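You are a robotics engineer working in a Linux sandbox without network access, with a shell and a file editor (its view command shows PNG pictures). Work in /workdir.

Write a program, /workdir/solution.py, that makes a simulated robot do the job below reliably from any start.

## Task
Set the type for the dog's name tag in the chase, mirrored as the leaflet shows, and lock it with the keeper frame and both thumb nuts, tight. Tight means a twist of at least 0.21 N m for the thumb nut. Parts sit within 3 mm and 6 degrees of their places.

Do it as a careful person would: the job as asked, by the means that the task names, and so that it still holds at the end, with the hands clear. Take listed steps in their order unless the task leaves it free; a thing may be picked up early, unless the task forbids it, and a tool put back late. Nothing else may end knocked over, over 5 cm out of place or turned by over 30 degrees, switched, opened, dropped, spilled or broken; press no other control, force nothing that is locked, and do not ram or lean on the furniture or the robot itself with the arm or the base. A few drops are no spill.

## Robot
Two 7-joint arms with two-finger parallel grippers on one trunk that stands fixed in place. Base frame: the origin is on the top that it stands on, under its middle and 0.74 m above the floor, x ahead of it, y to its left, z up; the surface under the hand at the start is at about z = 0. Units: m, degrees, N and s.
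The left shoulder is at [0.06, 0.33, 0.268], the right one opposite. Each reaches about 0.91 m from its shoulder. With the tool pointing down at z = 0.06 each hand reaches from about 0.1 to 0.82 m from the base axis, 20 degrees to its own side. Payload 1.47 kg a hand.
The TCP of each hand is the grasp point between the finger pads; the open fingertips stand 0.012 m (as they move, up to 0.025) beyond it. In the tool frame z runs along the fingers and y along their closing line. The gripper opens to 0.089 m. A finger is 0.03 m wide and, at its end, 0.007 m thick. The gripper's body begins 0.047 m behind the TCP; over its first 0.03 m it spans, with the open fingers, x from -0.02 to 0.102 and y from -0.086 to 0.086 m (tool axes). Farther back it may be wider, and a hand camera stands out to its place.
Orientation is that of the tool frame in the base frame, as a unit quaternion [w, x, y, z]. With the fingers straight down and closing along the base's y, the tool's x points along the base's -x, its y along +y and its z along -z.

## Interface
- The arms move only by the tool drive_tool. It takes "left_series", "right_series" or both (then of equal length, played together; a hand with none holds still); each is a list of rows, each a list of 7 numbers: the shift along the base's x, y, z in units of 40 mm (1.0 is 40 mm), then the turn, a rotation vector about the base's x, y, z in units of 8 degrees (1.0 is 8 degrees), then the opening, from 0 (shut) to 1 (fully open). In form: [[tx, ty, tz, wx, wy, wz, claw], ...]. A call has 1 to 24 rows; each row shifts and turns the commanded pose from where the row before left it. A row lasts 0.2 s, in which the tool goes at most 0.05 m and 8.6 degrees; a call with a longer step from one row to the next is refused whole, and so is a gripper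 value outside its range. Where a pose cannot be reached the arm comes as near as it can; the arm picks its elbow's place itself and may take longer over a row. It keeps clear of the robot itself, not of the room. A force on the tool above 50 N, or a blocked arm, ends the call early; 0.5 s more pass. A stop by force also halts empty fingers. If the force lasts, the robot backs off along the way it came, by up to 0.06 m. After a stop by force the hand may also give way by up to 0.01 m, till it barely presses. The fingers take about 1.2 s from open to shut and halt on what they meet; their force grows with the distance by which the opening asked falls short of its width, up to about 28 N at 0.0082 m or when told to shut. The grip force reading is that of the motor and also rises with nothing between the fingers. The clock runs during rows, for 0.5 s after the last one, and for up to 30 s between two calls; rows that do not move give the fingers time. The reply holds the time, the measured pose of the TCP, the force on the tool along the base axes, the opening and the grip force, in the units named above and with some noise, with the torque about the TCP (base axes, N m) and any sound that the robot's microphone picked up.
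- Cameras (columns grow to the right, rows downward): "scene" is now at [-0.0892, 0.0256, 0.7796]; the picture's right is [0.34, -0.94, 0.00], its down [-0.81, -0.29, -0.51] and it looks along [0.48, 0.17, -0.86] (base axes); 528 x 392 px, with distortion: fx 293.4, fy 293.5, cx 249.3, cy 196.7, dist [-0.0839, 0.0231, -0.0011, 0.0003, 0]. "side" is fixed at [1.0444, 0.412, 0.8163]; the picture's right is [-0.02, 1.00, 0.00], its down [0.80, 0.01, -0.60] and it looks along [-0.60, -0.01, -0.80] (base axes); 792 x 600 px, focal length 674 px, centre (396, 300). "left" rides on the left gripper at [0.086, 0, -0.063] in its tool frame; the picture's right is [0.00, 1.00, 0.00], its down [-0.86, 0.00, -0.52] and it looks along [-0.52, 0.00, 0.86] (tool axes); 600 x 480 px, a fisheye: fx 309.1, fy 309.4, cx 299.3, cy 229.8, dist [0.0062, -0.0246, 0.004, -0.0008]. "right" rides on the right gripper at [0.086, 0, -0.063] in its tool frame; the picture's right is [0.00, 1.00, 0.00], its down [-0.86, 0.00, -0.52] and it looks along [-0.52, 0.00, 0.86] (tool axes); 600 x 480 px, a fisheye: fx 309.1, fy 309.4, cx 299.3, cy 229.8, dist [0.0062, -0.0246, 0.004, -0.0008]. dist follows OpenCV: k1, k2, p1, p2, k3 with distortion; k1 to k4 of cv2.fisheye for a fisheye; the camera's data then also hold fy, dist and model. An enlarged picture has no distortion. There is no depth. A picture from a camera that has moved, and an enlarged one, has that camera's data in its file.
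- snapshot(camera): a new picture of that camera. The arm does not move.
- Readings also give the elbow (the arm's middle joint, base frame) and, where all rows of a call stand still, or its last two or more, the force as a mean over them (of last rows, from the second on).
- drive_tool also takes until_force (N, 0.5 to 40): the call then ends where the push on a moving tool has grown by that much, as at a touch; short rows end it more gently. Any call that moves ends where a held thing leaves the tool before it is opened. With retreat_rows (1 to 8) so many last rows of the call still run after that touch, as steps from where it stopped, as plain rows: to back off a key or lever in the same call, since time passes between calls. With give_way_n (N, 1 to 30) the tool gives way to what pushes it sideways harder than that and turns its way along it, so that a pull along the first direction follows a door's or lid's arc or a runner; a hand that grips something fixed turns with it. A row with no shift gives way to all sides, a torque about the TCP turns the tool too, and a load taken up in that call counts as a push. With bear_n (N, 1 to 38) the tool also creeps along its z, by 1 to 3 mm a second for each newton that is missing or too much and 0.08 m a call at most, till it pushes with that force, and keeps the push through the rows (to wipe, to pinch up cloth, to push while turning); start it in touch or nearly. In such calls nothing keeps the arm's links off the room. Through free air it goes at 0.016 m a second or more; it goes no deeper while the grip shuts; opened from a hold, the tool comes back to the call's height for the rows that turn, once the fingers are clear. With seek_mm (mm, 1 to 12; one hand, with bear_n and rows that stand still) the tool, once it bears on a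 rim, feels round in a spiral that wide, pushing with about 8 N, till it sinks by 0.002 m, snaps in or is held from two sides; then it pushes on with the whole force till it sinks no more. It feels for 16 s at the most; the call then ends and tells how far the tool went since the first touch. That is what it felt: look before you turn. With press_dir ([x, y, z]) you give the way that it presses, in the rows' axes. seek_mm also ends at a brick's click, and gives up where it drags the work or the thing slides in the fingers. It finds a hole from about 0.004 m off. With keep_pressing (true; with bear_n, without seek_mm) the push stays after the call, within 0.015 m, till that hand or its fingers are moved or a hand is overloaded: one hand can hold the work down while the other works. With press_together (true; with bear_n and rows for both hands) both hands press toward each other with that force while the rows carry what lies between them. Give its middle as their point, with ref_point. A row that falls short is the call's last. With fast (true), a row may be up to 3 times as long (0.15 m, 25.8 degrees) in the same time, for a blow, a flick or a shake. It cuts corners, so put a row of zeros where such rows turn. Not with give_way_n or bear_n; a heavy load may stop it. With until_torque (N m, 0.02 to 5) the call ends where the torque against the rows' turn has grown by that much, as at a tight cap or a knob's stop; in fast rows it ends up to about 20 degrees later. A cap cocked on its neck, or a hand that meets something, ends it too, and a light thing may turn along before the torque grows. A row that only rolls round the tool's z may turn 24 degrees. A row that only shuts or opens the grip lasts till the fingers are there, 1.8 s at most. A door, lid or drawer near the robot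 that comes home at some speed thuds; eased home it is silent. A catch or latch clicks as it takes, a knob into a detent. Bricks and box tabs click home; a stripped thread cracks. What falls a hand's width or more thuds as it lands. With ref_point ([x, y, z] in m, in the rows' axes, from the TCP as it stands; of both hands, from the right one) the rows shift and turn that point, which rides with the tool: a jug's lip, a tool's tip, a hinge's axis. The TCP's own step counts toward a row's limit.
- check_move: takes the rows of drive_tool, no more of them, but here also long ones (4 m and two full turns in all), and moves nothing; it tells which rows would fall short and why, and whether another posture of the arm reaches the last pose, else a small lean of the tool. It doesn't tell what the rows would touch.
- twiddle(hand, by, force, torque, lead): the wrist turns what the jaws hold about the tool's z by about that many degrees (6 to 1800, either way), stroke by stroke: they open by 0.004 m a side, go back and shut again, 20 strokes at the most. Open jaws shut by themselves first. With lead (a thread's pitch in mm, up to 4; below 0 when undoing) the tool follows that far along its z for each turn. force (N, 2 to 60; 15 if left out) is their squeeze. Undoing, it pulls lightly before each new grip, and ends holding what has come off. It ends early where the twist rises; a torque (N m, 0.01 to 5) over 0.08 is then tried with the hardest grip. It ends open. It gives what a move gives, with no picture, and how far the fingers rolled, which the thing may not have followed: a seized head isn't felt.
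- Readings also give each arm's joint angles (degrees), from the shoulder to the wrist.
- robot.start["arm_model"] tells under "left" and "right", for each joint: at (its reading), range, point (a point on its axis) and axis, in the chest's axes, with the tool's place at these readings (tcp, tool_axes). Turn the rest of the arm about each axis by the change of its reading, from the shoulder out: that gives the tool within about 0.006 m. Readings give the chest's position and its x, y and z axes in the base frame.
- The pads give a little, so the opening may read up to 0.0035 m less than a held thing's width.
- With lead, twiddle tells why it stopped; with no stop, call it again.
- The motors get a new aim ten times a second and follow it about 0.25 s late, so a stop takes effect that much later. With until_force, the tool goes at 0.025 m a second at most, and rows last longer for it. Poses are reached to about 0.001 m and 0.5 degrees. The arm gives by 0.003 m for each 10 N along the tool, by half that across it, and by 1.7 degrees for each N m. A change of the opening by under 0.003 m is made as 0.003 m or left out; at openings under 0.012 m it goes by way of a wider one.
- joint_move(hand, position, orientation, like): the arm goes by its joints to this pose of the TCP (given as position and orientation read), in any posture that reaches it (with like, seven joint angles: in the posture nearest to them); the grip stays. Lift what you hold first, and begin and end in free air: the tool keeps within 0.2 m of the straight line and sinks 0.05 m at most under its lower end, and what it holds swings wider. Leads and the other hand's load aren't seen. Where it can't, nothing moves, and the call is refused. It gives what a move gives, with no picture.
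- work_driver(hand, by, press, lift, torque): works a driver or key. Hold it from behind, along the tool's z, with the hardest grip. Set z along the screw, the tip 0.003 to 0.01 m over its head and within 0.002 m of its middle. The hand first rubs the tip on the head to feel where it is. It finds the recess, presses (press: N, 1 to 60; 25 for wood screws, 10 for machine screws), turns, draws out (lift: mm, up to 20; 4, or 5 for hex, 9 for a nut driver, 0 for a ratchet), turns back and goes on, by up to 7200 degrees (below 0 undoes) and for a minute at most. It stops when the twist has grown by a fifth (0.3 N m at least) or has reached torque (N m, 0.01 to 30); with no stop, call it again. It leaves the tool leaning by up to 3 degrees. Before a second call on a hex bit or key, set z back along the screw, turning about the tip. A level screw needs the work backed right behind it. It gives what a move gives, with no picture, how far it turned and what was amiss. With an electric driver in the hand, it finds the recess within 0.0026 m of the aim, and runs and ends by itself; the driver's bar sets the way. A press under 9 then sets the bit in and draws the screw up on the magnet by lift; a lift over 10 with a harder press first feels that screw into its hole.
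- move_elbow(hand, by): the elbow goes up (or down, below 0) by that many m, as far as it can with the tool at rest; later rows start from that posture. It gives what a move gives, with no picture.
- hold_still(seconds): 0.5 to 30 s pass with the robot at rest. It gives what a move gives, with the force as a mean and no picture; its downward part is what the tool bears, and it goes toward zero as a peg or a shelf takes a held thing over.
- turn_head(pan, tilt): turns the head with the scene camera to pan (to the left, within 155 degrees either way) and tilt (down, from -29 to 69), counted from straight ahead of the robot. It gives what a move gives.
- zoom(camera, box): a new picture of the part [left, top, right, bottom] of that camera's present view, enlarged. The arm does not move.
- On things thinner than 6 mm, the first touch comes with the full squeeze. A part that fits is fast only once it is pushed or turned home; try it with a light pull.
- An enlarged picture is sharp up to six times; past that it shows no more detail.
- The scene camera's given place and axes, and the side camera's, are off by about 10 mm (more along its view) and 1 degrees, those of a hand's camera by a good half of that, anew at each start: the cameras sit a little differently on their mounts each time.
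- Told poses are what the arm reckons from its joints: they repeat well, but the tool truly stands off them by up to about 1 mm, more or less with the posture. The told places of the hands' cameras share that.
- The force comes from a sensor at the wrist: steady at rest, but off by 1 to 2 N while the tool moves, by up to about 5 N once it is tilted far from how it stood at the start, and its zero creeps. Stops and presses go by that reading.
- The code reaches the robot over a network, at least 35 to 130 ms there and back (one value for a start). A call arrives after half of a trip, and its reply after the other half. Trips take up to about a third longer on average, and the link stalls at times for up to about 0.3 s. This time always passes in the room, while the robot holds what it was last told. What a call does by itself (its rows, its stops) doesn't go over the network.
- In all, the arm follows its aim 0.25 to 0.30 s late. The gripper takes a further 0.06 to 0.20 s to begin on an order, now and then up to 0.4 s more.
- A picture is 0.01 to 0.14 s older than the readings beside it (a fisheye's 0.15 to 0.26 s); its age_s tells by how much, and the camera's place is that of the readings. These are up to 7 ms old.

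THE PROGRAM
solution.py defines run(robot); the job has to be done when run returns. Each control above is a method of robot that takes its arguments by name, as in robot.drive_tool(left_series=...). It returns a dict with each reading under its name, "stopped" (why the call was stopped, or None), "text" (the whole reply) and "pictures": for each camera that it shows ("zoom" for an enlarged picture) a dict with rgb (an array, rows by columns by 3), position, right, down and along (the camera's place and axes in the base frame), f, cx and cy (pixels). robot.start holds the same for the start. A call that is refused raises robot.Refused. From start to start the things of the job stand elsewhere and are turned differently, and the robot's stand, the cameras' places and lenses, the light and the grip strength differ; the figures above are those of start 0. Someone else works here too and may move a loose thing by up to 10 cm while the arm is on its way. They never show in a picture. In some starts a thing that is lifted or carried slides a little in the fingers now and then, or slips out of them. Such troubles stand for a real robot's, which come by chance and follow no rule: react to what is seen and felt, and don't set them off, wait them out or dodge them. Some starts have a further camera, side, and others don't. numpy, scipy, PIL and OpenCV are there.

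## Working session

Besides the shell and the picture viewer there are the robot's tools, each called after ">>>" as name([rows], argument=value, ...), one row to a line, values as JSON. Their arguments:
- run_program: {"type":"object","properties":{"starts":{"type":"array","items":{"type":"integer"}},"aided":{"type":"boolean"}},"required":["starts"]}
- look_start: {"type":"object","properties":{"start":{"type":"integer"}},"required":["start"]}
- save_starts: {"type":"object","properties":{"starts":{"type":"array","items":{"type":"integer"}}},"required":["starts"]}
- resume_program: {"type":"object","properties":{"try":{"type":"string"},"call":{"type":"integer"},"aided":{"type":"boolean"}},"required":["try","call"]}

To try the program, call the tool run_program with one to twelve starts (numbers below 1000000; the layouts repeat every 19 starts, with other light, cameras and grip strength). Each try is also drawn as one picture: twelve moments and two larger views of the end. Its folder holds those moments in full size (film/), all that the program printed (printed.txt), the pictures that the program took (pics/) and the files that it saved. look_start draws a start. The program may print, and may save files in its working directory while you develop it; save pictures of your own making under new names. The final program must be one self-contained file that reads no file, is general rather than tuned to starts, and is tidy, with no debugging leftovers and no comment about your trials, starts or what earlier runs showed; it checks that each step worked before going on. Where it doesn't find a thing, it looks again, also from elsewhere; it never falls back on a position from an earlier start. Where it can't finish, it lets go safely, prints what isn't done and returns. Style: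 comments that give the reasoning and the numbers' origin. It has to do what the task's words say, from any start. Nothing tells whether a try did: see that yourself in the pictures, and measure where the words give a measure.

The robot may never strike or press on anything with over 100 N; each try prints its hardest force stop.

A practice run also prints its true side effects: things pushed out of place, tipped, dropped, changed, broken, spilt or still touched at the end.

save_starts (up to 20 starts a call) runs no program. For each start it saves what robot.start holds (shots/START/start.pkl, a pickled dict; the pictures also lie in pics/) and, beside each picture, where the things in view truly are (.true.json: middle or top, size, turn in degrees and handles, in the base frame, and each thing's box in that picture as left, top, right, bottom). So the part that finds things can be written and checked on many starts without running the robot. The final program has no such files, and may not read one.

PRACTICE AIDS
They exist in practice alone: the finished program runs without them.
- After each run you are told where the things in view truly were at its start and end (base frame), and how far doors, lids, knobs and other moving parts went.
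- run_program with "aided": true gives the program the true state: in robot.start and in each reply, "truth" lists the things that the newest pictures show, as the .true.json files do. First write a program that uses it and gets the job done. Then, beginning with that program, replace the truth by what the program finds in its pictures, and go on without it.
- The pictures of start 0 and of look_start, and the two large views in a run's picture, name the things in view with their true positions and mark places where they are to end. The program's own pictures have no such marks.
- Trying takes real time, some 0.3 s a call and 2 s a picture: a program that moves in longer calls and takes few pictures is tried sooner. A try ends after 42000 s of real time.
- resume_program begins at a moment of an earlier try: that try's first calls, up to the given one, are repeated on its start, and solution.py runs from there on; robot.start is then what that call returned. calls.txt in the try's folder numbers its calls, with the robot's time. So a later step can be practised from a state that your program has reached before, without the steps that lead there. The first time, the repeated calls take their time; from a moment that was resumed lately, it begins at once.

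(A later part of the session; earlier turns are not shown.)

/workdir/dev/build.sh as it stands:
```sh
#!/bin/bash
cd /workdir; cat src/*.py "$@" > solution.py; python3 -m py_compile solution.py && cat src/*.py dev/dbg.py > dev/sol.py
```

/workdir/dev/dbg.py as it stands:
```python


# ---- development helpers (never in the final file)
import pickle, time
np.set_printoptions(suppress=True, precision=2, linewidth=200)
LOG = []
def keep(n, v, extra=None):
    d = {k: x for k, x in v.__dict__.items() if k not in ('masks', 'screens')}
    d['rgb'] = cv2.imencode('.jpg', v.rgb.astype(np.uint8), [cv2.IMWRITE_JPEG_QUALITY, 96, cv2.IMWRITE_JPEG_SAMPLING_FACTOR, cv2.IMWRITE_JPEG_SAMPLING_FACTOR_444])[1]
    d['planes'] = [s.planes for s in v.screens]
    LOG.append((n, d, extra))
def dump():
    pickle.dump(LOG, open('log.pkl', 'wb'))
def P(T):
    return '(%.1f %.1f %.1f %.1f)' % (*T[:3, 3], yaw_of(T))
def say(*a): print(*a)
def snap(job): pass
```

```bash
cd /workdir; ls -la runs/048_start73 runs/049_start73 | head -50; tail -20 runs/049_start73/printed.txt; tail -30 runs/049_start73/say.txt
```

```text
runs/048_start73:
total 1436
drwxr-xr-x   3 agent agent    4096 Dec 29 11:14 .
drwxr-xr-x 103 agent agent    4096 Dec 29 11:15 ..
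-rw-r--r--   1 agent agent    3610 Jan  1  1970 calls.txt
drwxr-xr-x   2 agent agent    4096 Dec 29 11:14 film
-rw-r--r--   1 agent agent 1323232 Jan  1  1970 film.png
-rw-r--r--   1 agent agent     346 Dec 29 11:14 printed.txt
-rw-r--r--   1 agent agent  119080 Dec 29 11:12 solution.py

runs/049_start73:
total 1424
drwxr-xr-x   3 agent agent    4096 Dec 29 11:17 .
drwxr-xr-x 103 agent agent    4096 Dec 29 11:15 ..
-rw-r--r--   1 agent agent    3403 Jan  1  1970 calls.txt
drwxr-xr-x   2 agent agent    4096 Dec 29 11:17 film
-rw-r--r--   1 agent agent 1313527 Jan  1  1970 film.png
-rw-r--r--   1 agent agent     790 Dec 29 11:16 printed.txt
-rw-r--r--   1 agent agent  119080 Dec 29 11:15 solution.py
[  80.9   15.3    2.4  120.6   27.9   44.2 -104.7] (63.0 -180.6 108.3 -168.0) [-0.33 -0.1  -0.94]
(103.7 -194.2 114.5 -172.9) [-0.24 -0.06 -0.97]
left hand would fall short: row 1 (row 1: the arm would meet the other arm; short by 0.015 m and 3.0 degrees; no clear posture reaches the last pose from here; it does with the tool turned by [-14.0, -2.0, 4.0] degrees about the base axes)
left hand would fall short: row 2 (row 2: the arm would meet the other arm; short by 0.015 m and 3.0 degrees; no clear posture reaches the last pose from here; it does with the tool turned by [-14.0, -2.0, 4.0] degrees about the base axes)
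23.290997997474875
23.545272447854714
19.917062404406863
17.321776764046135
True [  78.2   17.     3.2  116.8   21.7   46.4 -104.8] (89.8 -190.1 112.4 -171.2) Nonetail: cannot open 'runs/049_start73/say.txt' for reading: No such file or directory
```

```bash
cd /workdir && cat src/f_task.py
```

```text
# ---------------------------------------------------------------- the job

STEPS = [*((name, place_in_row(name)) for name in ROW), ('keeper', shift()),
         ('nut', shift(-STUD_X, 0, KEEPER_HEIGHT)), ('nut', shift(STUD_X, 0, KEEPER_HEIGHT))]
STROKE = 135  # of joint 7 either way; beyond it the arm would move its elbow
TWISTS = 0.4, 0.3, 0.25, 0.23  # N m, all above the 0.21 asked for


class Move:
    """One carry: which hand takes a part how, in which of its equal-looking poses, and
    where to. final tells the part's place from a spot on the way. Once the part is gripped,
    held is its pose in the tool frame."""

    def __init__(self, cost, hand, grasp, source, goal, final):
        self.cost, self.hand, self.grasp, self.name = cost, hand, grasp, grasp.name
        self.source, self.goal, self.final = source, goal, final
        self.held = None

    @property
    def pose(self):
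        return self.hand.pose @ self.held

    @property
    def load(self):
        return load_balls(self.name, self.held)

    @property
    def is_gripped(self):
        return self.held is not None and self.hand.opening > 6  # nothing held is under 14 mm wide

    def tool(self, pose):
        return pose @ inverse(self.held)


def pick_rise(name):
    return 130 if name == 'keeper' else RISE  # the long keeper has to fit into the picture


class Planner:
    """Chooses hand and grasp. A part that no upright grasp takes straight to its place
    (too far, too near the mast, hemmed in, hard to see) is first moved to a free spot."""

    def __init__(self, bench):
        self.bench, self.room, self.hands = bench, bench.room, bench.hands
        self.barred = []  # tool poses that the robot turned down

    def cheapest(self, hand, grasp, poses, solids, rise=RISE):
        best = np.inf, None
        for pose in poses:
            tool = pose @ grasp.tool
            if any(who is hand and is_near(tool, bad, 8, 8) for who, bad in self.barred):
                continue
            cost = self.room.access(hand, tool, grasp.fingers, grasp.load, solids, rise)
            # A grasp that the hand is lined up for already is kept.
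            cost += 8 * (not is_near(hand.pose, tool, 160, 12))
            best = min(best, (cost, pose), key=lambda option: option[0])
        return best

    def takes(self, name, pose, grasps, solids):
        """(cost, hand, grasp, pose) of each way to pick a part up, cheapest first."""
        turns = symmetries(name) if Part(name, pose).is_standing else [0]
        poses, options = [pose @ turn(z=angle) for angle in turns], []
        for hand, grasp in product(self.hands, grasps):
            cost, source = self.cheapest(hand, grasp, poses, solids, pick_rise(name))
            if cost < np.inf:
                options.append((cost + grasp.cost, hand, grasp, source))
        return sorted(options, key=lambda option: option[0])

    def direct(self, name, pose, place, solids):
        goals = [self.bench.chase @ place @ turn(z=angle) for angle in symmetries(name)]
        moves = []
        for cost, hand, grasp, source in self.takes(name, pose, setting_grasps(name), solids):
            more, goal = self.cheapest(hand, grasp, goals, solids)
            if more < np.inf:
                moves.append(Move(cost + more, hand, grasp, source, goal, True))
        return min(moves, key=lambda move: move.cost, default=None)

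    def onward(self, name, pose, place, solids):
        """The cost of the next carry from a spot: to the part's place, or nearer to upright."""
        if rank(pose) == 0:
            move = self.direct(name, pose, place, solids)
            return move.cost if move else np.inf
        grasps = [grasp for grasp in fallen_grasps(name, pose, solids) if rank(grasp.rest) < rank(pose)]
        return min([cost - 100 * rank(grasp.rest) for cost, _, grasp, _ in self.takes(name, pose, grasps, solids)],
                   default=np.inf)

    def free_spot(self, name, hand, grasp, place, solids):
        """A pose on bare table, near the chase, that this grasp can reach and the next can leave."""
        chase, best, tries = self.bench.chase, (np.inf, None), 0
        spots = sorted(apply(chase, grid(range(-330, 331, 55), range(-220, 221, 55), [0])),
                       key=lambda spot: np.linalg.norm(spot - chase[:3, 3]))
        for x, y, _ in spots:
            for yaw in range(0, 360, 30):
                spot = level(x, y, 0, yaw_of(chase) + yaw)
                pose = spot @ grasp.rest
                cost = self.cheapest(hand, grasp, [pose], solids)[0] if self.bench.is_bare(name, spot) else np.inf
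                if cost < min(best[0], 40):
                    tries += 1
                    cost += self.onward(name, pose, place, solids)
                    best = min(best, (cost, pose), key=lambda option: option[0])
            if best[0] < 70 or tries > 60:
                break
        return best[1]

    def choices(self, part, solids):
        """Yields lists of grasps for moving a part aside; the last has the fingers barely open."""
        if part.is_standing:
            yield fetching_grasps(part.name)
        for spare in (SPARE, 5):
            yield fallen_grasps(part.name, part.pose, solids + self.room.tall(), spare)

    def plan(self, part, place):
        name, solids = part.name, self.bench.solids(but=part)
        move = self.direct(name, part.pose, place, solids) if self.bench.is_plain(part) else None
        if move and move.cost < 90:
            return move
        for grasps in self.choices(part, solids):
            for cost, hand, grasp, source in self.takes(name, part.pose, grasps, solids)[:12]:
                if move and cost > move.cost - 50:
                    return move
                goal = self.free_spot(name, hand, grasp, place, solids)
                if goal is not None:
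                    return Move(cost, hand, grasp, source, goal, False)
        if move is None:
            self.barred.clear()  # what failed once is better than nothing
            self.bench.lose(name, part.pose, part)  # it may have been misread
            raise Trouble(f'no hand can take the {name} where it is')
        return move

    def viewpoints(self, spot, height):
        """A hand and up to three poses from which its camera sees a spot from different sides."""
        fingers, best = finger_balls(FULL_OPENING), (0, None, [])
        for hand in self.hands:
            options, chosen, worth = [], [], 0
            for lean, heading in product((0, 25, -25), range(0, 360, 30)):
                tool = level(*spot, 0, heading) @ turn(y=lean) @ shift(z=height) @ DOWN
                joints, eye = hand.kinematics.solve(tool), apply(tool, hand.mount[:3, 3])
                if (joints is not None and self.room.gap(hand, joints, fingers) > 12
                        and not any(s.hides(eye, np.array([[*spot, 20]]))[0] for s in MAST + self.room.furniture)):
                    options.append(((eye - [*spot, 0]) / np.linalg.norm(eye - [*spot, 0]), lean, tool))
            for _ in options[:3]:
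                # Sights 35 degrees apart will do; an upright hand is preferred.
                gains = [min([0.6, *(np.linalg.norm(sight - other[0]) for other in chosen)]) - abs(lean) / 250
                         for sight, lean, _ in options]
                chosen.append(options[np.argmax(gains)])
                worth += max(gains)
            best = max(best, (worth, hand, [tool for _, _, tool in chosen]), key=lambda option: option[0])
        return best[1:]


class Job:
    def __init__(self, robot):
        self.robot = robot
        self.hands = [Hand(robot, side) for side in ('left', 'right')]
        self.room = Room(self.hands)
        self.bench = Bench(robot, self.hands, self.room)
        self.planner = Planner(self.bench)
        self.move = None  # the carry under way
        self.doubt = False  # whether the set type may have been knocked
        self.undone = []

    # ------------------------------------------------------------ getting about

    def swing_to(self, hand, goal, load=np.zeros((0, 4))):
        """To a posture, round all that is tall; the other arm is parked first."""
        for other in self.hands:
            if other is not hand and not self.is_parked(other):
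                self.swing_to_alone(other, self.room.parked[other], np.zeros((0, 4)))
        self.swing_to_alone(hand, goal, load)

    def swing_to_alone(self, hand, goal, load):
        """The robot refuses to come within about 20 mm of itself. If it turns a way down,
        one with more room is tried; if there is none, one with less."""
        for room in (25, 50, 7):
            path = self.room.route(hand, goal, np.vstack([finger_balls(hand.opening), load]), room)
            say('  route', room, path and len(path))
            if path is not None:
                with suppress(self.robot.Refused):
                    for via in path:
                        for hop in hops(hand.kinematics, hand.joints, via):
                            self.hop(hand, hop)
                    return
        raise NoWay('there is no free way')

    def hop(self, hand, goal, halvings=2):
        """The robot finds no way for some joint moves, such as long turns of the wrist with
        a load. Their halves may do, and a quarter is short enough for a straight line."""
        try:
            hand.swing(goal)
        except self.robot.Refused:
            pose = hand.kinematics.forward(goal)[0]
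            if halvings:
                for joints in (hand.joints + goal) / 2, goal:
                    self.hop(hand, joints, halvings - 1)
            elif hand.can_move(pose):
                hand.move(pose, until_force=10)
            else:
                raise
        if hand.stopped:
            raise Trouble(hand.stopped)

    def is_parked(self, hand):
        return np.abs(hand.joints - self.room.parked[hand]).max() < 8

    def travel(self, hand, pose, load=np.zeros((0, 4))):
        if is_near(hand.pose, pose, 40, 20):
            if not hand.move(pose):
                raise Trouble(hand.stopped)
            return
        goal = hand.kinematics.solve(pose)
        if goal is None:
            raise NoWay('a pose is out of reach')
        self.swing_to(hand, goal, load)
        hand.rest()

    def get_ready(self):
        """Park the arms and calibrate their cameras."""
        for hand in self.hands:
            # Straight up first: the hands may start beside the easel, which is 265 high.
            if hand.pose[2, 3] < 340:
                hand.move(shift(z=340 - hand.pose[2, 3]) @ hand.pose)
        for hand in self.hands:
            hand.swing(self.room.parked[hand])
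            hand.rest()
        for hand in self.hands:
            if hand.calibrate() < 0.8 and hand.calibrate() < 0.6:
                raise Trouble('a hand camera does not show the fingers')
            hand.grip(FULL_OPENING)

    def locate_chase(self):
        """Find the chase roughly, then exactly from the handiest pose over it that shows it well."""
        self.bench.find_fixtures()
        fingers, options = finger_balls(FULL_OPENING), []
        for hand, heading in product(self.hands, (90, -90, 45, -45, 135, -135, 0, 180)):
            tool = self.bench.chase @ turn(z=heading) @ shift(-20, 0, 130) @ DOWN
            options.append((self.room.access(hand, tool, fingers, fingers, []) + heading % 90, hand, tool))
        for cost, hand, tool in sorted(options, key=lambda option: option[0]):
            with suppress(Trouble):
                if cost < np.inf:
                    self.travel(hand, tool)
                    return self.bench.fix_chase(hand)
        raise Trouble('no hand gets a clear look at the chase')

    def cameras(self):
        """Yields one camera after another, each from a place of its own: the parked hands
        look back at the robot's feet; with joint 6 raised they look out over the table."""
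        for change in ((0, 0), (0, -35), None, (25, -20), (-15, -20), (45, 0)):
            if change is None:
                self.swing_to(self.hands[-1], self.room.parked[self.hands[-1]])
                yield self.bench.head
                continue
            for hand in self.hands:
                goal = self.room.parked[hand] + [change[0], 0, 0, 0, 0, change[1], 0]
                if self.room.gap(hand, goal, finger_balls(FULL_OPENING)) > 12:
                    self.swing_to(hand, goal)
                    hand.grip(FULL_OPENING)
                    yield hand

    def search(self, wanted, near=None, least=1):
        """Look over the table, with at least so many cameras, until the wanted names are known."""
        bench, known, found = self.bench, self.bench.loose, []

        def complete():
            bench.loose = merged(known + sorted(found, key=lambda part: -part.score))
            sure = [part.name for part in bench.loose if part.score > SURE]
            return all(sure.count(name) >= wanted.count(name) for name in wanted)

        for count, camera in enumerate(self.cameras(), 1):
            for parts in bench.sightings(camera, near):
                found += parts
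                if near is not None and complete():
                    return
            if complete() and count >= least:
                return

    def survey(self):
        self.search([name for name, _ in STEPS], least=4)
        self.bench.fix_leaflet()
        self.bench.note_rest()

    def tour(self, spot, height):
        """Yields a hand at each of its viewpoints round a spot."""
        hand, tools = self.planner.viewpoints(spot, height)
        for tool in tools:
            try:
                self.travel(hand, tool)
            except Trouble:
                continue
            hand.grip(FULL_OPENING)
            yield hand

    def examine(self, name, spot):
        """Look round a spot for a part in any pose: from high up for things of its colour,
        then closely at each of them. Notes the part if it is one of them."""
        bench, views = self.bench, []
        for hand in self.tour(spot, 200):
            views.append(bench.look(hand))
            bench.take_in(views[-1], spot, but=name)
        bench.overviews += views
        if len(views) < 2:
            return False
        for point in suspects(name, views, spot, bench):
            wide, close = [], []
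            for hand in self.tour(point[:2], 200 if name == 'keeper' else 125):
                wide.append(bench.look(hand))
                close.append(bench.close_look(hand, name, shift(*point) @ inverse(centre_of(name)), 20))
            pose = locate(name, wide, close, point, bench) if len(wide) > 1 else None
            if pose is not None:
                if name == 'keeper' and pose[2, 2] < 0:  # it is alike on both faces
                    pose = pose @ shift(z=KEEPER_HEIGHT) @ DOWN
                part = Part(name, pose)
                if part.is_standing:
                    part.pose = level(*part.pose[:2, 3], part.pose[2, 3] * (name == 'keeper'), yaw_of(part.pose))
< truncated lines 316-433 >
...on what has dropped
            hand.grip(move.grasp.opening)
        hover, above, _ = approach(hand.pose, rise)
        hand.move(above, hover)

    # ------------------------------------------------------------ setting

    @staticmethod
    def bring(move, *poses):
        """Take the held part through some poses in free air."""
        if not move.hand.move(*[move.tool(pose) for pose in poses], until_force=5):
            raise Trouble(f'the {move.name} did not get over its place: {move.hand.stopped}')

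    def look_at_place(self, move, place, aside, low):
        """Bring the part beside its place, first to a hover and then down to a height of
        low, and measure the chase from both. Gives the chase's pose."""
        hand, bench, chase, views = move.hand, self.bench, self.bench.chase, []
        self.travel(hand, move.tool(chase @ shift(*aside, RISE) @ place), move.load)
        for height in (RISE, low):
            if views:
                self.bring(move, *[chase @ shift(*aside, z) @ place for z in (RISE, height)])
            self.check_hold(move)
            views.append(bench.chase_view(hand, Part(move.name, move.pose)))
            chase = bench.measure_chase(bench.chase, views, place[0, 3])
            say('  chase', P(chase))
        return chase

    def lower_into(self, move, chase, place, start, depth, force):
        """Lower the part from a height above its place till it touches, and try again a
        little aside if that is more than depth too high: the arm sticks by up to 0.5 mm."""
        hand = move.hand
        for i, (dx, dy) in enumerate([(0, 0), (0, 0), (-0.9, 0), (0, 0.9), (0, -0.9), (0.9, 0)]):
            over = chase @ shift(dx, dy, start) @ place
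            for _ in range(4):
                self.bring(move, over)
                if self.check_hold(move):
                    break
            give = {'give_way_n': 2} if i else {}
            hand.move(move.tool(chase @ shift(dx, dy, -depth) @ place), speed=12, until_force=force, **give)
            self.check_hold(move)
            miss = inverse(chase @ place) @ move.pose
            say('  in', bool(hand.stopped), P(miss), hand.force)
            if abs(miss[2, 3]) < depth and miss[2, 2] > np.cos(np.radians(1.5)):
                return
            hand.move(shift(z=start - miss[2, 3]) @ hand.pose, speed=30)
        raise Trouble(f'the {move.name} does not go into its place')

    def set_block(self, move, place):
        """Each block goes into the free part of the slot and is slid up to its neighbour."""
        hand, name = move.hand, move.name
        aside = 0.5 if name == ROW[-1] else 3.0
        chase = self.look_at_place(move, place, (3, 0), SLOT_DEPTH + 4)
        self.lower_into(move, chase, shift(aside) @ place, SLOT_DEPTH + 4, 2.5, 7)
        for _ in range(3 * (name != ROW[-1])):  # its foot may stick on the way
            hand.move(shift(*(chase[:3, :3] @ [-aside - 2, 0, 0.4])) @ hand.pose, speed=6, until_force=5)
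            say('  slid', bool(hand.stopped), P(inverse(place) @ inverse(chase) @ move.pose))
            aside = (inverse(chase @ place) @ move.pose)[0, 3]
            if aside < 1.3:
                break
        self.release(move)
        if not self.sits(hand, name, chase @ place):
            raise Trouble(f'the {name} does not sit in its place')

    def sits(self, hand, name, pose):
        """Whether a block stands at a pose, within the 3 mm and well within the 6 degrees allowed."""
        seen, share = pinpoint(name, pose, self.bench.close_look(hand, name, pose), 3)
        say('  set', name, P(inverse(pose) @ seen), round(share, 2))
        return share > 0.6 and is_near(seen, pose, 3, 4)

    def set_keeper(self, move, place):
        """The keeper would hide the chase, so that is measured from beside it."""
        hand, start = move.hand, BLOCK_HEIGHT - SLOT_DEPTH + 6
        chase = self.look_at_place(move, place, (0, 45), start)
        self.lower_into(move, chase, shift(-0.3) @ place, start, 2.5, 5)
        self.release(move, 100)
        seen, share = refine('keeper', chase @ place, [self.bench.look(hand)], [1, 1, 1, 0, 0, 1], [1.5, 0.8, 0.5])
        say('  set', P(inverse(chase @ place) @ seen), round(share, 2))
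        if share < 0.55 or not is_near(seen, chase @ place, 2.5, 2):
            raise Trouble('the keeper does not lie flat on the chase')

    def find_stud(self, move, place):
        """The stud's foot, from two pictures taken 40 mm apart with the nut in the hand."""
        hand, views = move.hand, []
        stud = self.bench.chase @ shift(place[0, 3])
        over = move.tool(self.bench.chase @ shift(z=36) @ place)
        self.travel(hand, shift(z=RISE - 36) @ over, move.load)
        for side in (-20, 20):
            hand.move(over @ shift(y=side))
            views.append(self.bench.look(hand, apply(stud, grid([-11, 11], [-11, 11], [6, STUD_HEIGHT + 2]))))
            stud, share = pinpoint('stud', stud, views[-1], 5)
            say('  stud', P(stud), round(share, 2))
        stud, share = refine('stud', stud, views, [2, 2, 3, 0, 0, 0], [1.2, 0.6, 0.3])
        say('  stud', P(stud), round(share, 2))
        if share < 0.6:
            raise Trouble('the stud is not seen clearly')
        return stud

    def set_nut(self, move, place):
        """The nut's bore slips 6.5 mm over the stud's tip before the thread takes."""
        stud = self.find_stud(move, place)
        on_tip = shift(z=STUD_HEIGHT - 6.5) @ turn(z=yaw_of(place))
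        self.lower_into(move, stud, on_tip, 11, 3, 4)
        move.held = None
        move.hand.roll(STROKE - move.hand.wound, 65, PITCH * (STROKE - move.hand.wound) / 360, give_way_n=2)
        self.screw_down(move.hand, move.grasp, stud)

    def resume_nut(self, part):
        """Screw down a nut that is found on its stud."""
        grasp, solids = standing_grasp('nut', 0), self.bench.solids()
        poses = [level(*part.pose[:3, 3], yaw) for yaw in symmetries('nut')]
        cost, nut, hand = min([(*self.planner.cheapest(hand, grasp, poses, solids), hand) for hand in self.hands],
                              key=lambda option: option[0])
        if cost == np.inf:
            raise Trouble('no hand can get at the nut on its stud')
        self.move, way = Move(cost, hand, grasp, nut, nut, True), approach(nut @ grasp.tool)
        hand.grip(grasp.opening)
        self.travel(hand, way[0])
        if not hand.move(*way, until_force=5):
            raise Trouble('the fingers met something on their way to the nut')
        self.screw_down(hand, grasp, level(*nut[:2, 3], CHASE_HEIGHT))

    def screw_down(self, hand, grasp, stud):
        """Run the nut down, six turns, and tighten it on the keeper.
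        Fingers that slip round the nut have given it all the twist they can; so twists are
        tried from high to low until the wrist feels one."""
        nut = hand.pose @ inverse(grasp.tool)

        def stroke(angle, spin, twist, **options):
            """Grip afresh and turn. The call starts with free fingers, which makes the twist
            that ends it a true one. They open by 2.5 mm a side only, to pass the end block."""
            nonlocal nut
            hand.grip(NUT_WIDTH + 5)
            if hand.wound + angle > STROKE + 10:
                hand.roll(-STROKE - hand.wound)
            nut = self.find_on_stud(hand, level(*nut[:3, 3], yaw_of(hand.pose)), stud)
            hand.move(nut @ grasp.tool, speed=20)
            hand.opening_asked = 0
            hand.roll(angle, spin, PITCH * angle / 360, until_torque=twist, **options)
            say('  stroke', P(inverse(stud) @ nut), twist, bool(hand.stopped), round(hand.wound), hand.torque)
            return bool(hand.stopped)

        tight = any(stroke(2 * STROKE, 65, 0.12, give_way_n=2) and any(stroke(60, 20, twist) for twist in TWISTS)
                    for _ in range(14))
        hand.grip(NUT_WIDTH + 5)
        nut = self.find_on_stud(hand, nut, stud)
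        say('  tight', tight, P(inverse(stud) @ nut))
        hand.move(shift(z=RISE) @ hand.pose)
        if not tight or nut[2, 3] - stud[2, 3] > KEEPER_HEIGHT + 2.5:
            self.undone.append('a thumb nut is on its stud but not tight')

    def find_on_stud(self, hand, nut, stud):
        """The nut's pose, seen from between the open fingers."""
        for reach in (2.5, 4):
            view = self.bench.close_look(hand, 'nut', nut, reach + 2)
            seen, share = refine('nut', nut, [view], [2, 2, 2, 0, 0, 0], [reach, 1.4, 0.8, 0.5])
            if share > 0.5 and apart(seen, stud) < 4:
                return seen
        raise Trouble('the nut is not on its stud')

    # ------------------------------------------------------------ the whole

    def recover(self):
        """After a trouble: put back what is still held, or else open, draw back and look anew."""
        move = self.move
        if move is None:
            return
        hand, self.doubt = move.hand, True
        hand.rest(6)  # fingers that have lost their load take 1.2 s to shut
        say('  recover', move.hand.opening, P(move.hand.pose))
        if move.is_gripped:
            hand.move(shift(z=max(CHASE_HEIGHT + 35 - move.pose[2, 3], 0)) @ hand.pose, speed=40)
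            self.put_down(move, move.source)
        else:
            self.bench.lose(move.name, hand.pose @ inverse(move.grasp.tool))
            if hand.pose[2, 3] < 110:
                self.release(move)
        self.move = None

    def inspect(self):
        """Check the set type, which a falling part may have knocked. From the first block
        that is out of place the row has to be set anew. Under the keeper it cannot move."""
        bench, blocks = self.bench, self.bench.placed()
        if 0 < len(blocks) <= len(ROW):
            unseen = blocks
            for hand in self.tour(np.mean([block.pose[:2, 3] for block in blocks], 0), 135):
                unseen = [block for block in unseen if not self.sits(hand, block.name, block.pose)]
                if not unseen:
                    break
            else:
                first = blocks.index(unseen[0])
                bench.loose += [block for block in blocks[first:] if block not in unseen]
                del bench.seated[first:]
        self.doubt = False

    def carry(self, part, place):
        """Take a part to its place, or to a spot on the way."""
        bench = self.bench
        self.move, view = move, _ = self.line_up(part, place)
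        say(part.name, move.hand.side, np.r_[move.grasp.tool[:3, 3], move.grasp.tool[:3, 2], move.grasp.width], round(move.cost), move.final, P(move.goal), move.goal[:3, 2])
        self.pick(part, move, view)
        try:
            if move.final:
                setter = {'keeper': self.set_keeper, 'nut': self.set_nut}.get(part.name, self.set_block)
                setter(move, inverse(bench.chase) @ move.goal)
                bench.seated.append(Part(part.name, place))
            else:
                self.put_down(move, move.goal)
        except NoWay:  # so that the next plan is another one
            ends = [move.source] if move.final else [move.source, move.goal]
            self.planner.barred += [(move.hand, pose @ move.grasp.tool) for pose in ends]
            raise
        self.move = None

    def adopt(self, name, place):
        """Go on with a part that has fallen into its own place. True if there is one."""
        for part in self.bench.named(name):
            there = inverse(self.bench.chase @ place) @ part.pose
            if name == 'nut':  # it rests on the thread's start 7.5 mm above its place
                fits = apart(there, shift()) < 3 and there[2, 3] < 9.5 and there[2, 2] > np.cos(np.radians(8))
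            else:
                fits = any(is_near(there, turn(z=angle), 2, 2.5) for angle in symmetries(name))
            if fits:
                self.bench.loose.remove(part)
                if name == 'nut':
                    self.resume_nut(part)
                self.bench.seated.append(Part(name, place))
                self.move = None
                return True
        return False

    def advance(self):
        """Do the next thing that the next step needs. False if its part cannot be found."""
        bench = self.bench
        self.recover()
        name, place = STEPS[len(bench.seated)]
        if bench.lost or not bench.named(name):
            lost, bench.lost = bench.lost or Part(name, bench.chase), None
            self.find(lost.name, lost.pose)
            return lost.name != name or bool(bench.named(name))
        if self.adopt(name, place):
            return True
        in_way = [part for part in bench.loose if bench.is_in_way(part) and part.name in dict(STEPS)]
        if in_way:  # from the row's free end
            part = max(in_way, key=lambda part: (inverse(bench.chase) @ part.pose)[0, 3])
            self.carry(part, place if part.name == name else dict(STEPS)[part.name])
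        elif self.doubt:
            self.inspect()
        else:
            self.carry(min(bench.named(name), key=lambda part: apart(part.pose, bench.chase @ place)), place)
        return True

    def work(self):
        """Go through the steps until one of them has failed too often or lacks its part."""
        seated, failures = self.bench.seated, [0] * len(STEPS)
        for _ in range(200):
            step = len(seated)
            if step == len(STEPS) or failures[step] >= 15:
                return
            try:
                failures[step] += 5 * (not self.advance())
            except (Trouble, self.robot.Refused, ValueError) as trouble:  # the last from a fit with too few edges
                print(f'{STEPS[step][0]}: {trouble}')
                failures[step] += 1

    def let_go(self):
        """Lower what is still held straight down till it touches, and open."""
        move = self.move
        if move and move.is_gripped:
            move.hand.move(shift(z=-move.pose[2, 3] - 15) @ move.hand.pose, until_force=4)
            self.release(move)

    def park(self):
        for hand in self.hands:
            self.swing_to(hand, self.room.parked[hand])

    def finish(self):
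        """Leave with empty hands, however far the job got."""
        for action in self.recover, self.let_go, self.park:
            try:
                action()
            except (Trouble, self.robot.Refused) as trouble:
                print(f'while clearing up: {trouble}')


def run(robot):
    job = Job(robot)
    try:
        job.get_ready()
        job.locate_chase()
        job.survey()
        job.work()
    except (Trouble, robot.Refused) as trouble:
        print(f'stopped: {trouble}')
    finally:
        job.finish()
    undone = [f'the {name} is not in its place' for name, _ in STEPS[len(job.bench.seated):]] + job.undone
    if undone:
        print('Not done: ' + '; '.join(undone))
    else:
        print('Done: the type is set and locked, and both nuts are tight.')
```

```bash
cd /workdir && dev/build.sh dev/dbg.py dev/r5.py && tail -c 2500 solution.py && cat dev/cfg.json && cat dev/final.py
```

```text
pdate(p); v.screens=[]; v.rgb=cv2.imdecode(v.rgb,1).astype(np.float32); return v
    _adv=Job.advance
    def adv(self):
        Pk(open('state_%d.pkl'%calls[0],'wb')).dump(self); say('ADV',len(self.bench.seated),'lost' if self.bench.lost else '', 'doubt' if self.doubt else ''); return _adv(self)
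    Job.advance=adv
    # deliberate drops, to try the recovery: [step, moment, tilt]
    drops=cfg.get('drops',{}).get(start,[]); rng=np.random.default_rng(int(start))
    def maybe(self,move,moment,place=None):
        for d in drops:
            if d[0]==len(self.bench.seated) and d[1]==moment:
                drops.remove(d); h=move.hand
                if place is not None:
                    goal=move.tool(self.bench.chase@shift(z=RISE)@place)
                    if moment=='mid': goal=shift(*(self.bench.chase[:3,:3]@[d[3],d[4],0]))@goal
                    self.travel(h,goal,move.load)
                a=rng.uniform(0,6.28); c=shift(*(move.pose@centre_of(move.name))[:3,3])
                h.move(shift(z=d[2]/3)@h.pose,shift(z=d[2]/3)@c@turn(d[2]*np.cos(a),d[2]*np.sin(a))@inverse(c)@h.pose)
                say('  DROP',d); h.grip(move.grasp.opening+10); h.rest(4); h.grip(0); raise Trouble('dropped on purpose')
    _pick=Job.pick
    def pick(self,part,move,v):
        _pick(self,part,move,v)
        if move.final:
            maybe(self,move,'lift'); place=inverse(self.bench.chase)@move.goal; maybe(self,move,'hover',place); maybe(self,move,'mid',place)
    Job.pick=pick
    _low=Job.lower_into
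    def low(self,move,chase,place,st,*a):
        if any(d[0]==len(self.bench.seated) and d[1]=='low' for d in drops): move.hand.move(move.tool(chase@shift(z=st)@place)); maybe(self,move,'low')
        _low(self,move,chase,place,st,*a)
    Job.lower_into=low
    try:
        if cfg.get('resume'):
            j=Up(open(cfg['resume'],'rb')).load(); j.room.bases=Room(j.hands).bases; calls[0]=int(re.search(r'state_(\d+)',cfg['resume']).group(1))
        else:
            j=Job(spy); j.get_ready(); j.locate_chase(); say('chase',P(j.bench.chase),P(j.bench.leaflet),[(inverse(CAMERA_MOUNT)@h.mount)[:3,3] for h in j.hands])
            j.survey(); say(P(j.bench.leaflet),[(p.name,P(p.pose),round(p.score,2)) for p in j.bench.loose])
        if cfg.get('until'): del STEPS[cfg['until']:]
        j.work(); j.finish(); print('DONE',len(j.bench.seated),j.undone)
    except Exception: traceback.print_exc(file=sys.stdout,limit=-3)
    finally: dump(); print('real',round(time.time()-t))
{"resume":"/workdir/runs/047_start72/state_716.pkl"}
import glob,re,subprocess
s=''.join(open(f).read() for f in sorted(glob.glob('/workdir/src/*.py')))
s=re.sub(r'(?m)^ *say\(.*\n','',s); assert 'say(' not in s and not re.search(r'\bP\(',s)
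open('/workdir/solution.py','w').write(s); compile(s,'solution.py','exec')
print(len(s.splitlines()),'lines; longest',max(map(len,s.splitlines())))
print(subprocess.run('python3 -m pyflakes /workdir/solution.py',shell=True,capture_output=True,text=True))
```

>>> resume_program(try="047_start72", call=715)

```text
start 72: the program ran to its end; ended at 2113 s after 519 calls; force stops 0; side effects: none; picture: runs/050_start72/film.png
truly, at the start (base frame, m): paw block middle [0.108, -0.185, 0.018], turned -173.0 degrees; letter m block middle [0.219, -0.086, 0.018], turned 151.0 degrees; letter a block middle [0.115, 0.084, 0.018], turned 26.0 degrees; letter p block middle [0.204, -0.19, 0.018], turned -68.0 degrees; letter l block middle [0.256, 0.147, 0.018], turned -47.0 degrees; letter e block middle [0.024, -0.099, 0.018], turned 123.0 degrees; bone block middle [0.151, 0.154, 0.018], turned 22.0 degrees; keeper frame middle [0.53, -0.268, 0.016], turned -65.0 degrees; thumb nut middle [0.284, -0.303, 0.007], turned 44.0 degrees; thumb nut middle [0.748, -0.27, 0.007], turned 113.0 degrees; leaflet middle [0.578, 0.005, 0.133], turned -49.0 degrees; frame rest middle [0.53, -0.268, 0.006], turned -65.0 degrees; letter t block middle [0.17, 0.081, 0.018], turned -43.0 degrees; leather name tag middle [0.249, 0.235, 0.002], turned -39.0 degrees
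truly, at the end (base frame, m): paw block middle [0.359, -0.243, 0.03], turned -45.0 degrees; letter m block middle [0.344, -0.227, 0.03], turned -45.0 degrees; letter a block middle [0.329, -0.213, 0.03], turned -45.0 degrees; letter p block middle [0.316, -0.2, 0.03], turned -45.0 degrees; letter l block middle [0.306, -0.189, 0.03], turned -45.0 degrees; letter e block middle [0.295, -0.179, 0.03], turned -45.0 degrees; bone block middle [0.281, -0.164, 0.03], turned 135.0 degrees; keeper frame middle [0.32, -0.204, 0.026], turned 135.0 degrees; thumb nut middle [0.249, -0.133, 0.037], turned -148.0 degrees; thumb nut middle [0.39, -0.274, 0.037], turned 56.0 degrees
A: stopped (left hand): the held thing left the tool; the commanded pose is now the measured one
A: the A is not seen clearly where it was
A: stopped in row 5 (left hand): the held thing left the tool; the commanded pose is now the measured one
DONE 10 []
real 1292
```

```bash
cd /workdir && echo '{}' > dev/cfg.json && cat runs/050_start72/say.txt | head -80 && sed -n 312,437p src/f_task.py
```

```text
[716 0s L0] ADV 7  
[717 1153s L0]   recover 50.0 (352.6 -171.4 109.1 -44.6)
[718 1154s L0]   route 25 1
[722 1164s L0]   down True [0.42 0.16 0.74] [-0.5 -0.5 -1.3]
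[724 1168s L0]   route 25 1
[728 1174s L1]   set bone (0.5 0.2 -0.0 0.1) 1.0
[729 1174s L2]   set E (0.2 -0.0 0.0 0.2) 1.0
[730 1174s L3]   set L (0.1 0.4 -0.0 -0.1) 1.0
[731 1174s L4]   set P (-0.1 -0.1 -0.0 -0.1) 1.0
[732 1174s L5]   set A (2.7 1.2 -0.0 0.3) 0.42
[733 1174s L6]   set M (-1.9 -0.4 -0.0 0.8) 1.0
[734 1174s L7]   set paw (1.2 1.8 -0.0 1.2) 0.26
[734 1174s L7]   route 25 1
[737 1179s L8]   set A (2.1 -1.6 -0.0 1.3) 0.42
[738 1179s L9]   set paw (-3.9 2.7 -0.0 2.4) 0.12
[738 1179s L9]   route 25 1
[741 1186s L10]   set A (4.0 -0.3 0.0 -2.9) 0.27
[742 1186s L11]   set paw (-2.4 -2.4 0.0 -3.4) 0.26
[742 1186s L11] ADV 4  
[742 1186s L11]   route 25 1
[745 1190s L12]   route 25 1
[748 1196s L13]   route 25 1
[751 1201s L14]   votes [394.06 -91.66   6.  ] 0.8944978182504318
[751 1201s L14]   route 25 1
[755 1207s L16]   route 25 1
[759 1211s L18]   route 25 1
[763 1218s L20]   on its foot 0.65 False
[763 1218s L20]   ways [0.51 0.48 0.5  0.5  0.45 0.43 0.44 0.42]
[763 1218s L20]   suspect [394.06 -91.66   6.  ] [394.34 -94.32  11.37] [-0.84  0.53 -0.11] [394.   -95.09  12.28] [-0.85  0.53 -0.02] 988 0.87 0.51
[763 1218s L20]   ways [0.38 0.36 0.37 0.34 0.37 0.46 0.36 0.47]
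[763 1218s L20]   suspect [394.06 -91.66   6.  ] [395.42 -95.88  15.98] [ 0.79 -0.57 -0.22] [393.34 -95.27  13.32] [-0.86  0.51  0.01] 983 0.87 0.47
[763 1218s L20]   ways [0.36 0.44 0.32 0.45 0.36 0.29 0.34 0.33]
[763 1218s L20]   suspect [394.06 -91.66   6.  ] [393.71 -93.83  18.03] [-0.84  0.39 -0.37] [394.38 -95.65  13.84] [-0.87  0.49 -0.1 ] 966 0.84 0.45
[763 1218s L20]   ways [0.32 0.29 0.32 0.29 0.33 0.38 0.33 0.37]
[763 1218s L20]   suspect [394.06 -91.66   6.  ] [393.01 -91.9   19.44] [-0.36  0.19 -0.91] [392.62 -91.68  19.37] [ 0.38 -0.08  0.92] 282 0.46 0.38
[763 1218s L20] ADV 4  
[763 1218s L20]   route 25 1
[764 1252s L20]   route 25 1
[768 1256s L20] M left [-2.    0.   40.62  0.   -0.   -1.   21.7 ] 18 False (436.9 -164.0 0.0 -44.8) [0. 0. 1.]
[770 1261s L20]   gripped 21.8 21.7
[771 1263s L20]   route 25 1
[772 1264s L20]   STOP joint_move stopped (left hand): the held thing left the tool; the commanded pose is now the measured one
[772 1264s L20]   TROUBLE stopped (left hand): the held thing left the tool; the commanded pose is now the measured one
[772 1264s L20] ADV 4  
[773 1266s L20]   recover 0.0 (434.3 -163.1 102.8 -44.9)
[774 1268s L20]   route 25 1
[775 1270s L20]   route 25 1
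[778 1273s L21]   route 25 1
[781 1279s L22]   route 25 1
[784 1284s L23]   votes [467.14 -86.56   6.  ] 0.9160782645134411
[784 1284s L23]   route 25 1
[785 1289s L23]   route 25 1
[790 1295s L25]   route 25 2
[795 1300s L27]   route 25 2
[800 1308s L29]   on its foot 0.65 False
[800 1308s L29]   ways [0.51 0.34 0.5  0.34 0.57 0.69 0.56 0.71]
[800 1308s L29]   suspect [467.14 -86.56   6.  ] [467.32 -89.03  11.19] [-0.98 -0.19 -0.08] [468.33 -89.28   9.09] [ 0.99  0.12 -0.02] 987 0.89 0.71
[800 1308s L29]   ways [0.69 0.6  0.71 0.61 0.41 0.48 0.42 0.48]
[800 1308s L29]   suspect [467.14 -86.56   6.  ] [468.77 -88.73  11.47] [ 1.    0.02 -0.03] [468.33 -89.28   9.09] [ 0.99  0.12 -0.02] 987 0.89 0.71
[800 1308s L29]   ways [0.35 0.32 0.35 0.33 0.51 0.38 0.52 0.4 ]
[800 1308s L29]   suspect [467.14 -86.56   6.  ] [466.6  -88.53  14.38] [-0.98 -0.13 -0.12] [467.63 -88.51  13.1 ] [ 0.99  0.13 -0.01] 891 0.77 0.52
[800 1308s L29]   ways [0.35 0.44 0.32 0.44 0.25 0.26 0.25 0.28]
[800 1308s L29]   suspect [467.14 -86.56   6.  ] [469.72 -89.31  15.18] [ 0.9   0.24 -0.37] [468.35 -89.5   14.07] [ 0.88  0.07 -0.47] 897 0.73 0.44
[800 1308s L29] ADV 4  doubt
[800 1308s L29]   route 25 1
[801 1334s L29]   route 25 1
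[804 1338s L30]   set bone (0.1 0.1 0.0 -0.1) 1.0
[805 1338s L31]   set E (-0.1 0.0 -0.0 0.2) 1.0
[806 1338s L32]   set L (-0.2 0.2 -0.0 0.1) 1.0
[807 1338s L33]   set P (-0.4 -0.1 -0.0 -0.2) 1.0
[807 1338s L33] ADV 4  
[808 1342s L33]   route 25 1
[811 1346s L33] A right [-16.18   0.    37.67   0.5    0.    -0.87  21.7 ] 44 False (436.9 -164.0 0.0 165.2) [0. 0. 1.]
[813 1352s L33]   gripped 21.8 21.7
[814 1354s L33]   route 25 2
[819 1365s L33]   down True [ 0.12 -0.3   0.66] [-0.1 -0.6  0.4]
[821 1368s L33] ADV 4  
[822 1370s L33]   route 25 1
[823 1372s L33]   route 25 1
[826 1377s L34]   TROUBLE the A is not seen clearly where it was
                    pose = pose @ shift(z=KEEPER_HEIGHT) @ DOWN
                part = Part(name, pose)
                if part.is_standing:
                    part.pose = level(*part.pose[:2, 3], part.pose[2, 3] * (name == 'keeper'), yaw_of(part.pose))
                bench.loose.append(part)
                return True
        return False

    def find(self, name, near):
        """Look for a lost part where it was last, on the chase, with all cameras, and then
        spot by spot. From afar a fallen part may pass for a standing one."""
        bench, known = self.bench, self.bench.named(name)
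        likely = [near, bench.chase] if apart(near, bench.chase) > 60 else [near]
        if any(self.examine(name, pose[:2, 3]) for pose in likely):
            return
        self.search([name] * (len(known) + 1), near)
        for part in [part for part in bench.named(name) if part not in known][:1]:
            bench.loose.remove(part)
            if not self.examine(name, part.pose[:2, 3]):
                bench.loose.append(part)
            return
        for spot in sorted(TILES, key=lambda spot: np.hypot(*(spot - near[:2, 3]))):
            if on_table(bench.chase, square(spot, 60)).any() and self.examine(name, spot):
                return

    # ------------------------------------------------------------ taking and carrying

    def line_up(self, part, place):
        """Hover over a part in the grasp that suits where it really is."""
        view, looked_with = None, None
        for _ in range(6):
            move = self.planner.plan(part, place)
            hand, way = move.hand, approach(move.source @ move.grasp.tool, pick_rise(part.name))
            if hand is not looked_with or not is_near(hand.pose, way[0], 25, 15):
                hand.grip(move.grasp.opening)
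                try:
                    self.travel(hand, way[0])
                except NoWay:
                    self.planner.barred.append((hand, way[-1]))
                    continue
                if self.bench.is_plain(part):
                    view, looked_with = self.bench.look_round(hand, part), hand
                    continue
            if hand.can_move(*way):
                return move, view
            self.planner.barred.append((hand, way[-1]))
        raise Trouble(f'no grasp of the {part.name} holds up to a closer look')

    def grip_exactly(self, move, first_view):
        """Centre the fingers on a standing part and shut them."""
        hand, grasp, name = move.hand, move.grasp, move.name
        # Two views from different heights tell how high a small part is by the arm's reckoning.
        spin, view = 2 * (name != 'nut'), self.bench.close_look(hand, name, move.source)
        views = [view] if name == 'keeper' else [first_view, view]
        pose, _ = refine(name, move.source, views, [2, 2, 2, 0, 0, spin], [1.6, 0.8, 0.5])
        pose, share = refine(name, pose, [view], [1, 1, 0, 0, 0, spin], [0.8, 0.5])
        say('  at grasp', P(move.source), P(pose), round(share, 2))
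        if share < 0.6:
            raise self.bench.miss(name, move.source)
        hand.move(pose @ grasp.tool, speed=20)
        hand.grip(0)
        view = self.bench.close_look(hand, name, pose)
        pose, share = refine(name, pose, [view], [1, 1, 0, 0, 0, spin], [1.2, 0.8, 0.5])
        say('  gripped', hand.opening, P(grasp.tool @ inverse(hand.pose) @ pose), round(share, 2))
        if abs(hand.opening - grasp.width + 1.5) > 3.5 or share < 0.5:
            raise Trouble(f'the {name} was not gripped squarely')
        move.held = inverse(hand.pose) @ pose

    def pick(self, part, move, first_view):
        """Take a part from its hover and lift it. Without a view from there, it is taken
        where it was located, which is good enough for moving it to a better spot."""
        hand, name = move.hand, move.name
        self.bench.loose.remove(part)
        hand.grip(move.grasp.opening)
        way = approach(move.source @ move.grasp.tool, pick_rise(name))
        if not hand.move(*way, until_force=5):
            self.planner.barred.append((hand, way[-1]))
            raise Trouble(f'the fingers met something on their way to the {name}')
        if first_view is not None:
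            self.grip_exactly(move, first_view)
        else:
            hand.grip(0)
            move.held = inverse(move.grasp.tool)
            say('  gripped', hand.opening, move.grasp.width)
        if not hand.move(shift(z=12) @ hand.pose, approach(hand.pose)[0], speed=80):
            raise Trouble(hand.stopped)
        if not move.is_gripped:
            raise Trouble(f'the {name} did not come up with the fingers')

    def check_hold(self, move):
        """Follow the part if it has slid in the fingers. True if it has not."""
        hand, name, pose = move.hand, move.name, move.pose
        if not move.is_gripped:
            raise Trouble(f'the {name} slipped out of the fingers')
        seen, share = track(name, pose, self.bench.close_look(hand, name, pose, 8))
        say('  tracked', np.r_[step_between(np.eye(4), inverse(pose) @ seen)], round(share, 2))
        if share < 0.55:
            raise Trouble(f'the {name} has slid far in the fingers')
        if is_near(seen, pose, 0.8, 2):
            return True
        move.held = inverse(hand.pose) @ seen
        return False

    def put_down(self, move, goal):
        """Lay the part down by touch, since it may have slid in the fingers."""
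        hand, (hover, above, tool) = move.hand, approach(move.tool(goal))
        self.travel(hand, hover, move.load)
        if hand.move(above, until_force=4):
            hand.move(shift(z=-5) @ tool, speed=10, until_force=3)
        say('  down', bool(hand.stopped), (move.pose - goal)[:3, 3], hand.force)
        if not move.is_gripped:
            raise Trouble(f'the {move.name} slipped out of the fingers')
        part = Part(move.name, goal)
        if part.is_standing and is_near(move.pose, goal, 5, 5):
            self.bench.loose.append(part)
        else:
            self.bench.lose(move.name, move.pose)
        self.release(move)

    def release(self, move, rise=RISE):
        hand, move.held = move.hand, None
        if hand.opening > 6:  # empty fingers stay shut, lest they catch on what has dropped
            hand.grip(move.grasp.opening)
        hover, above, _ = approach(hand.pose, rise)
        hand.move(above, hover)
```

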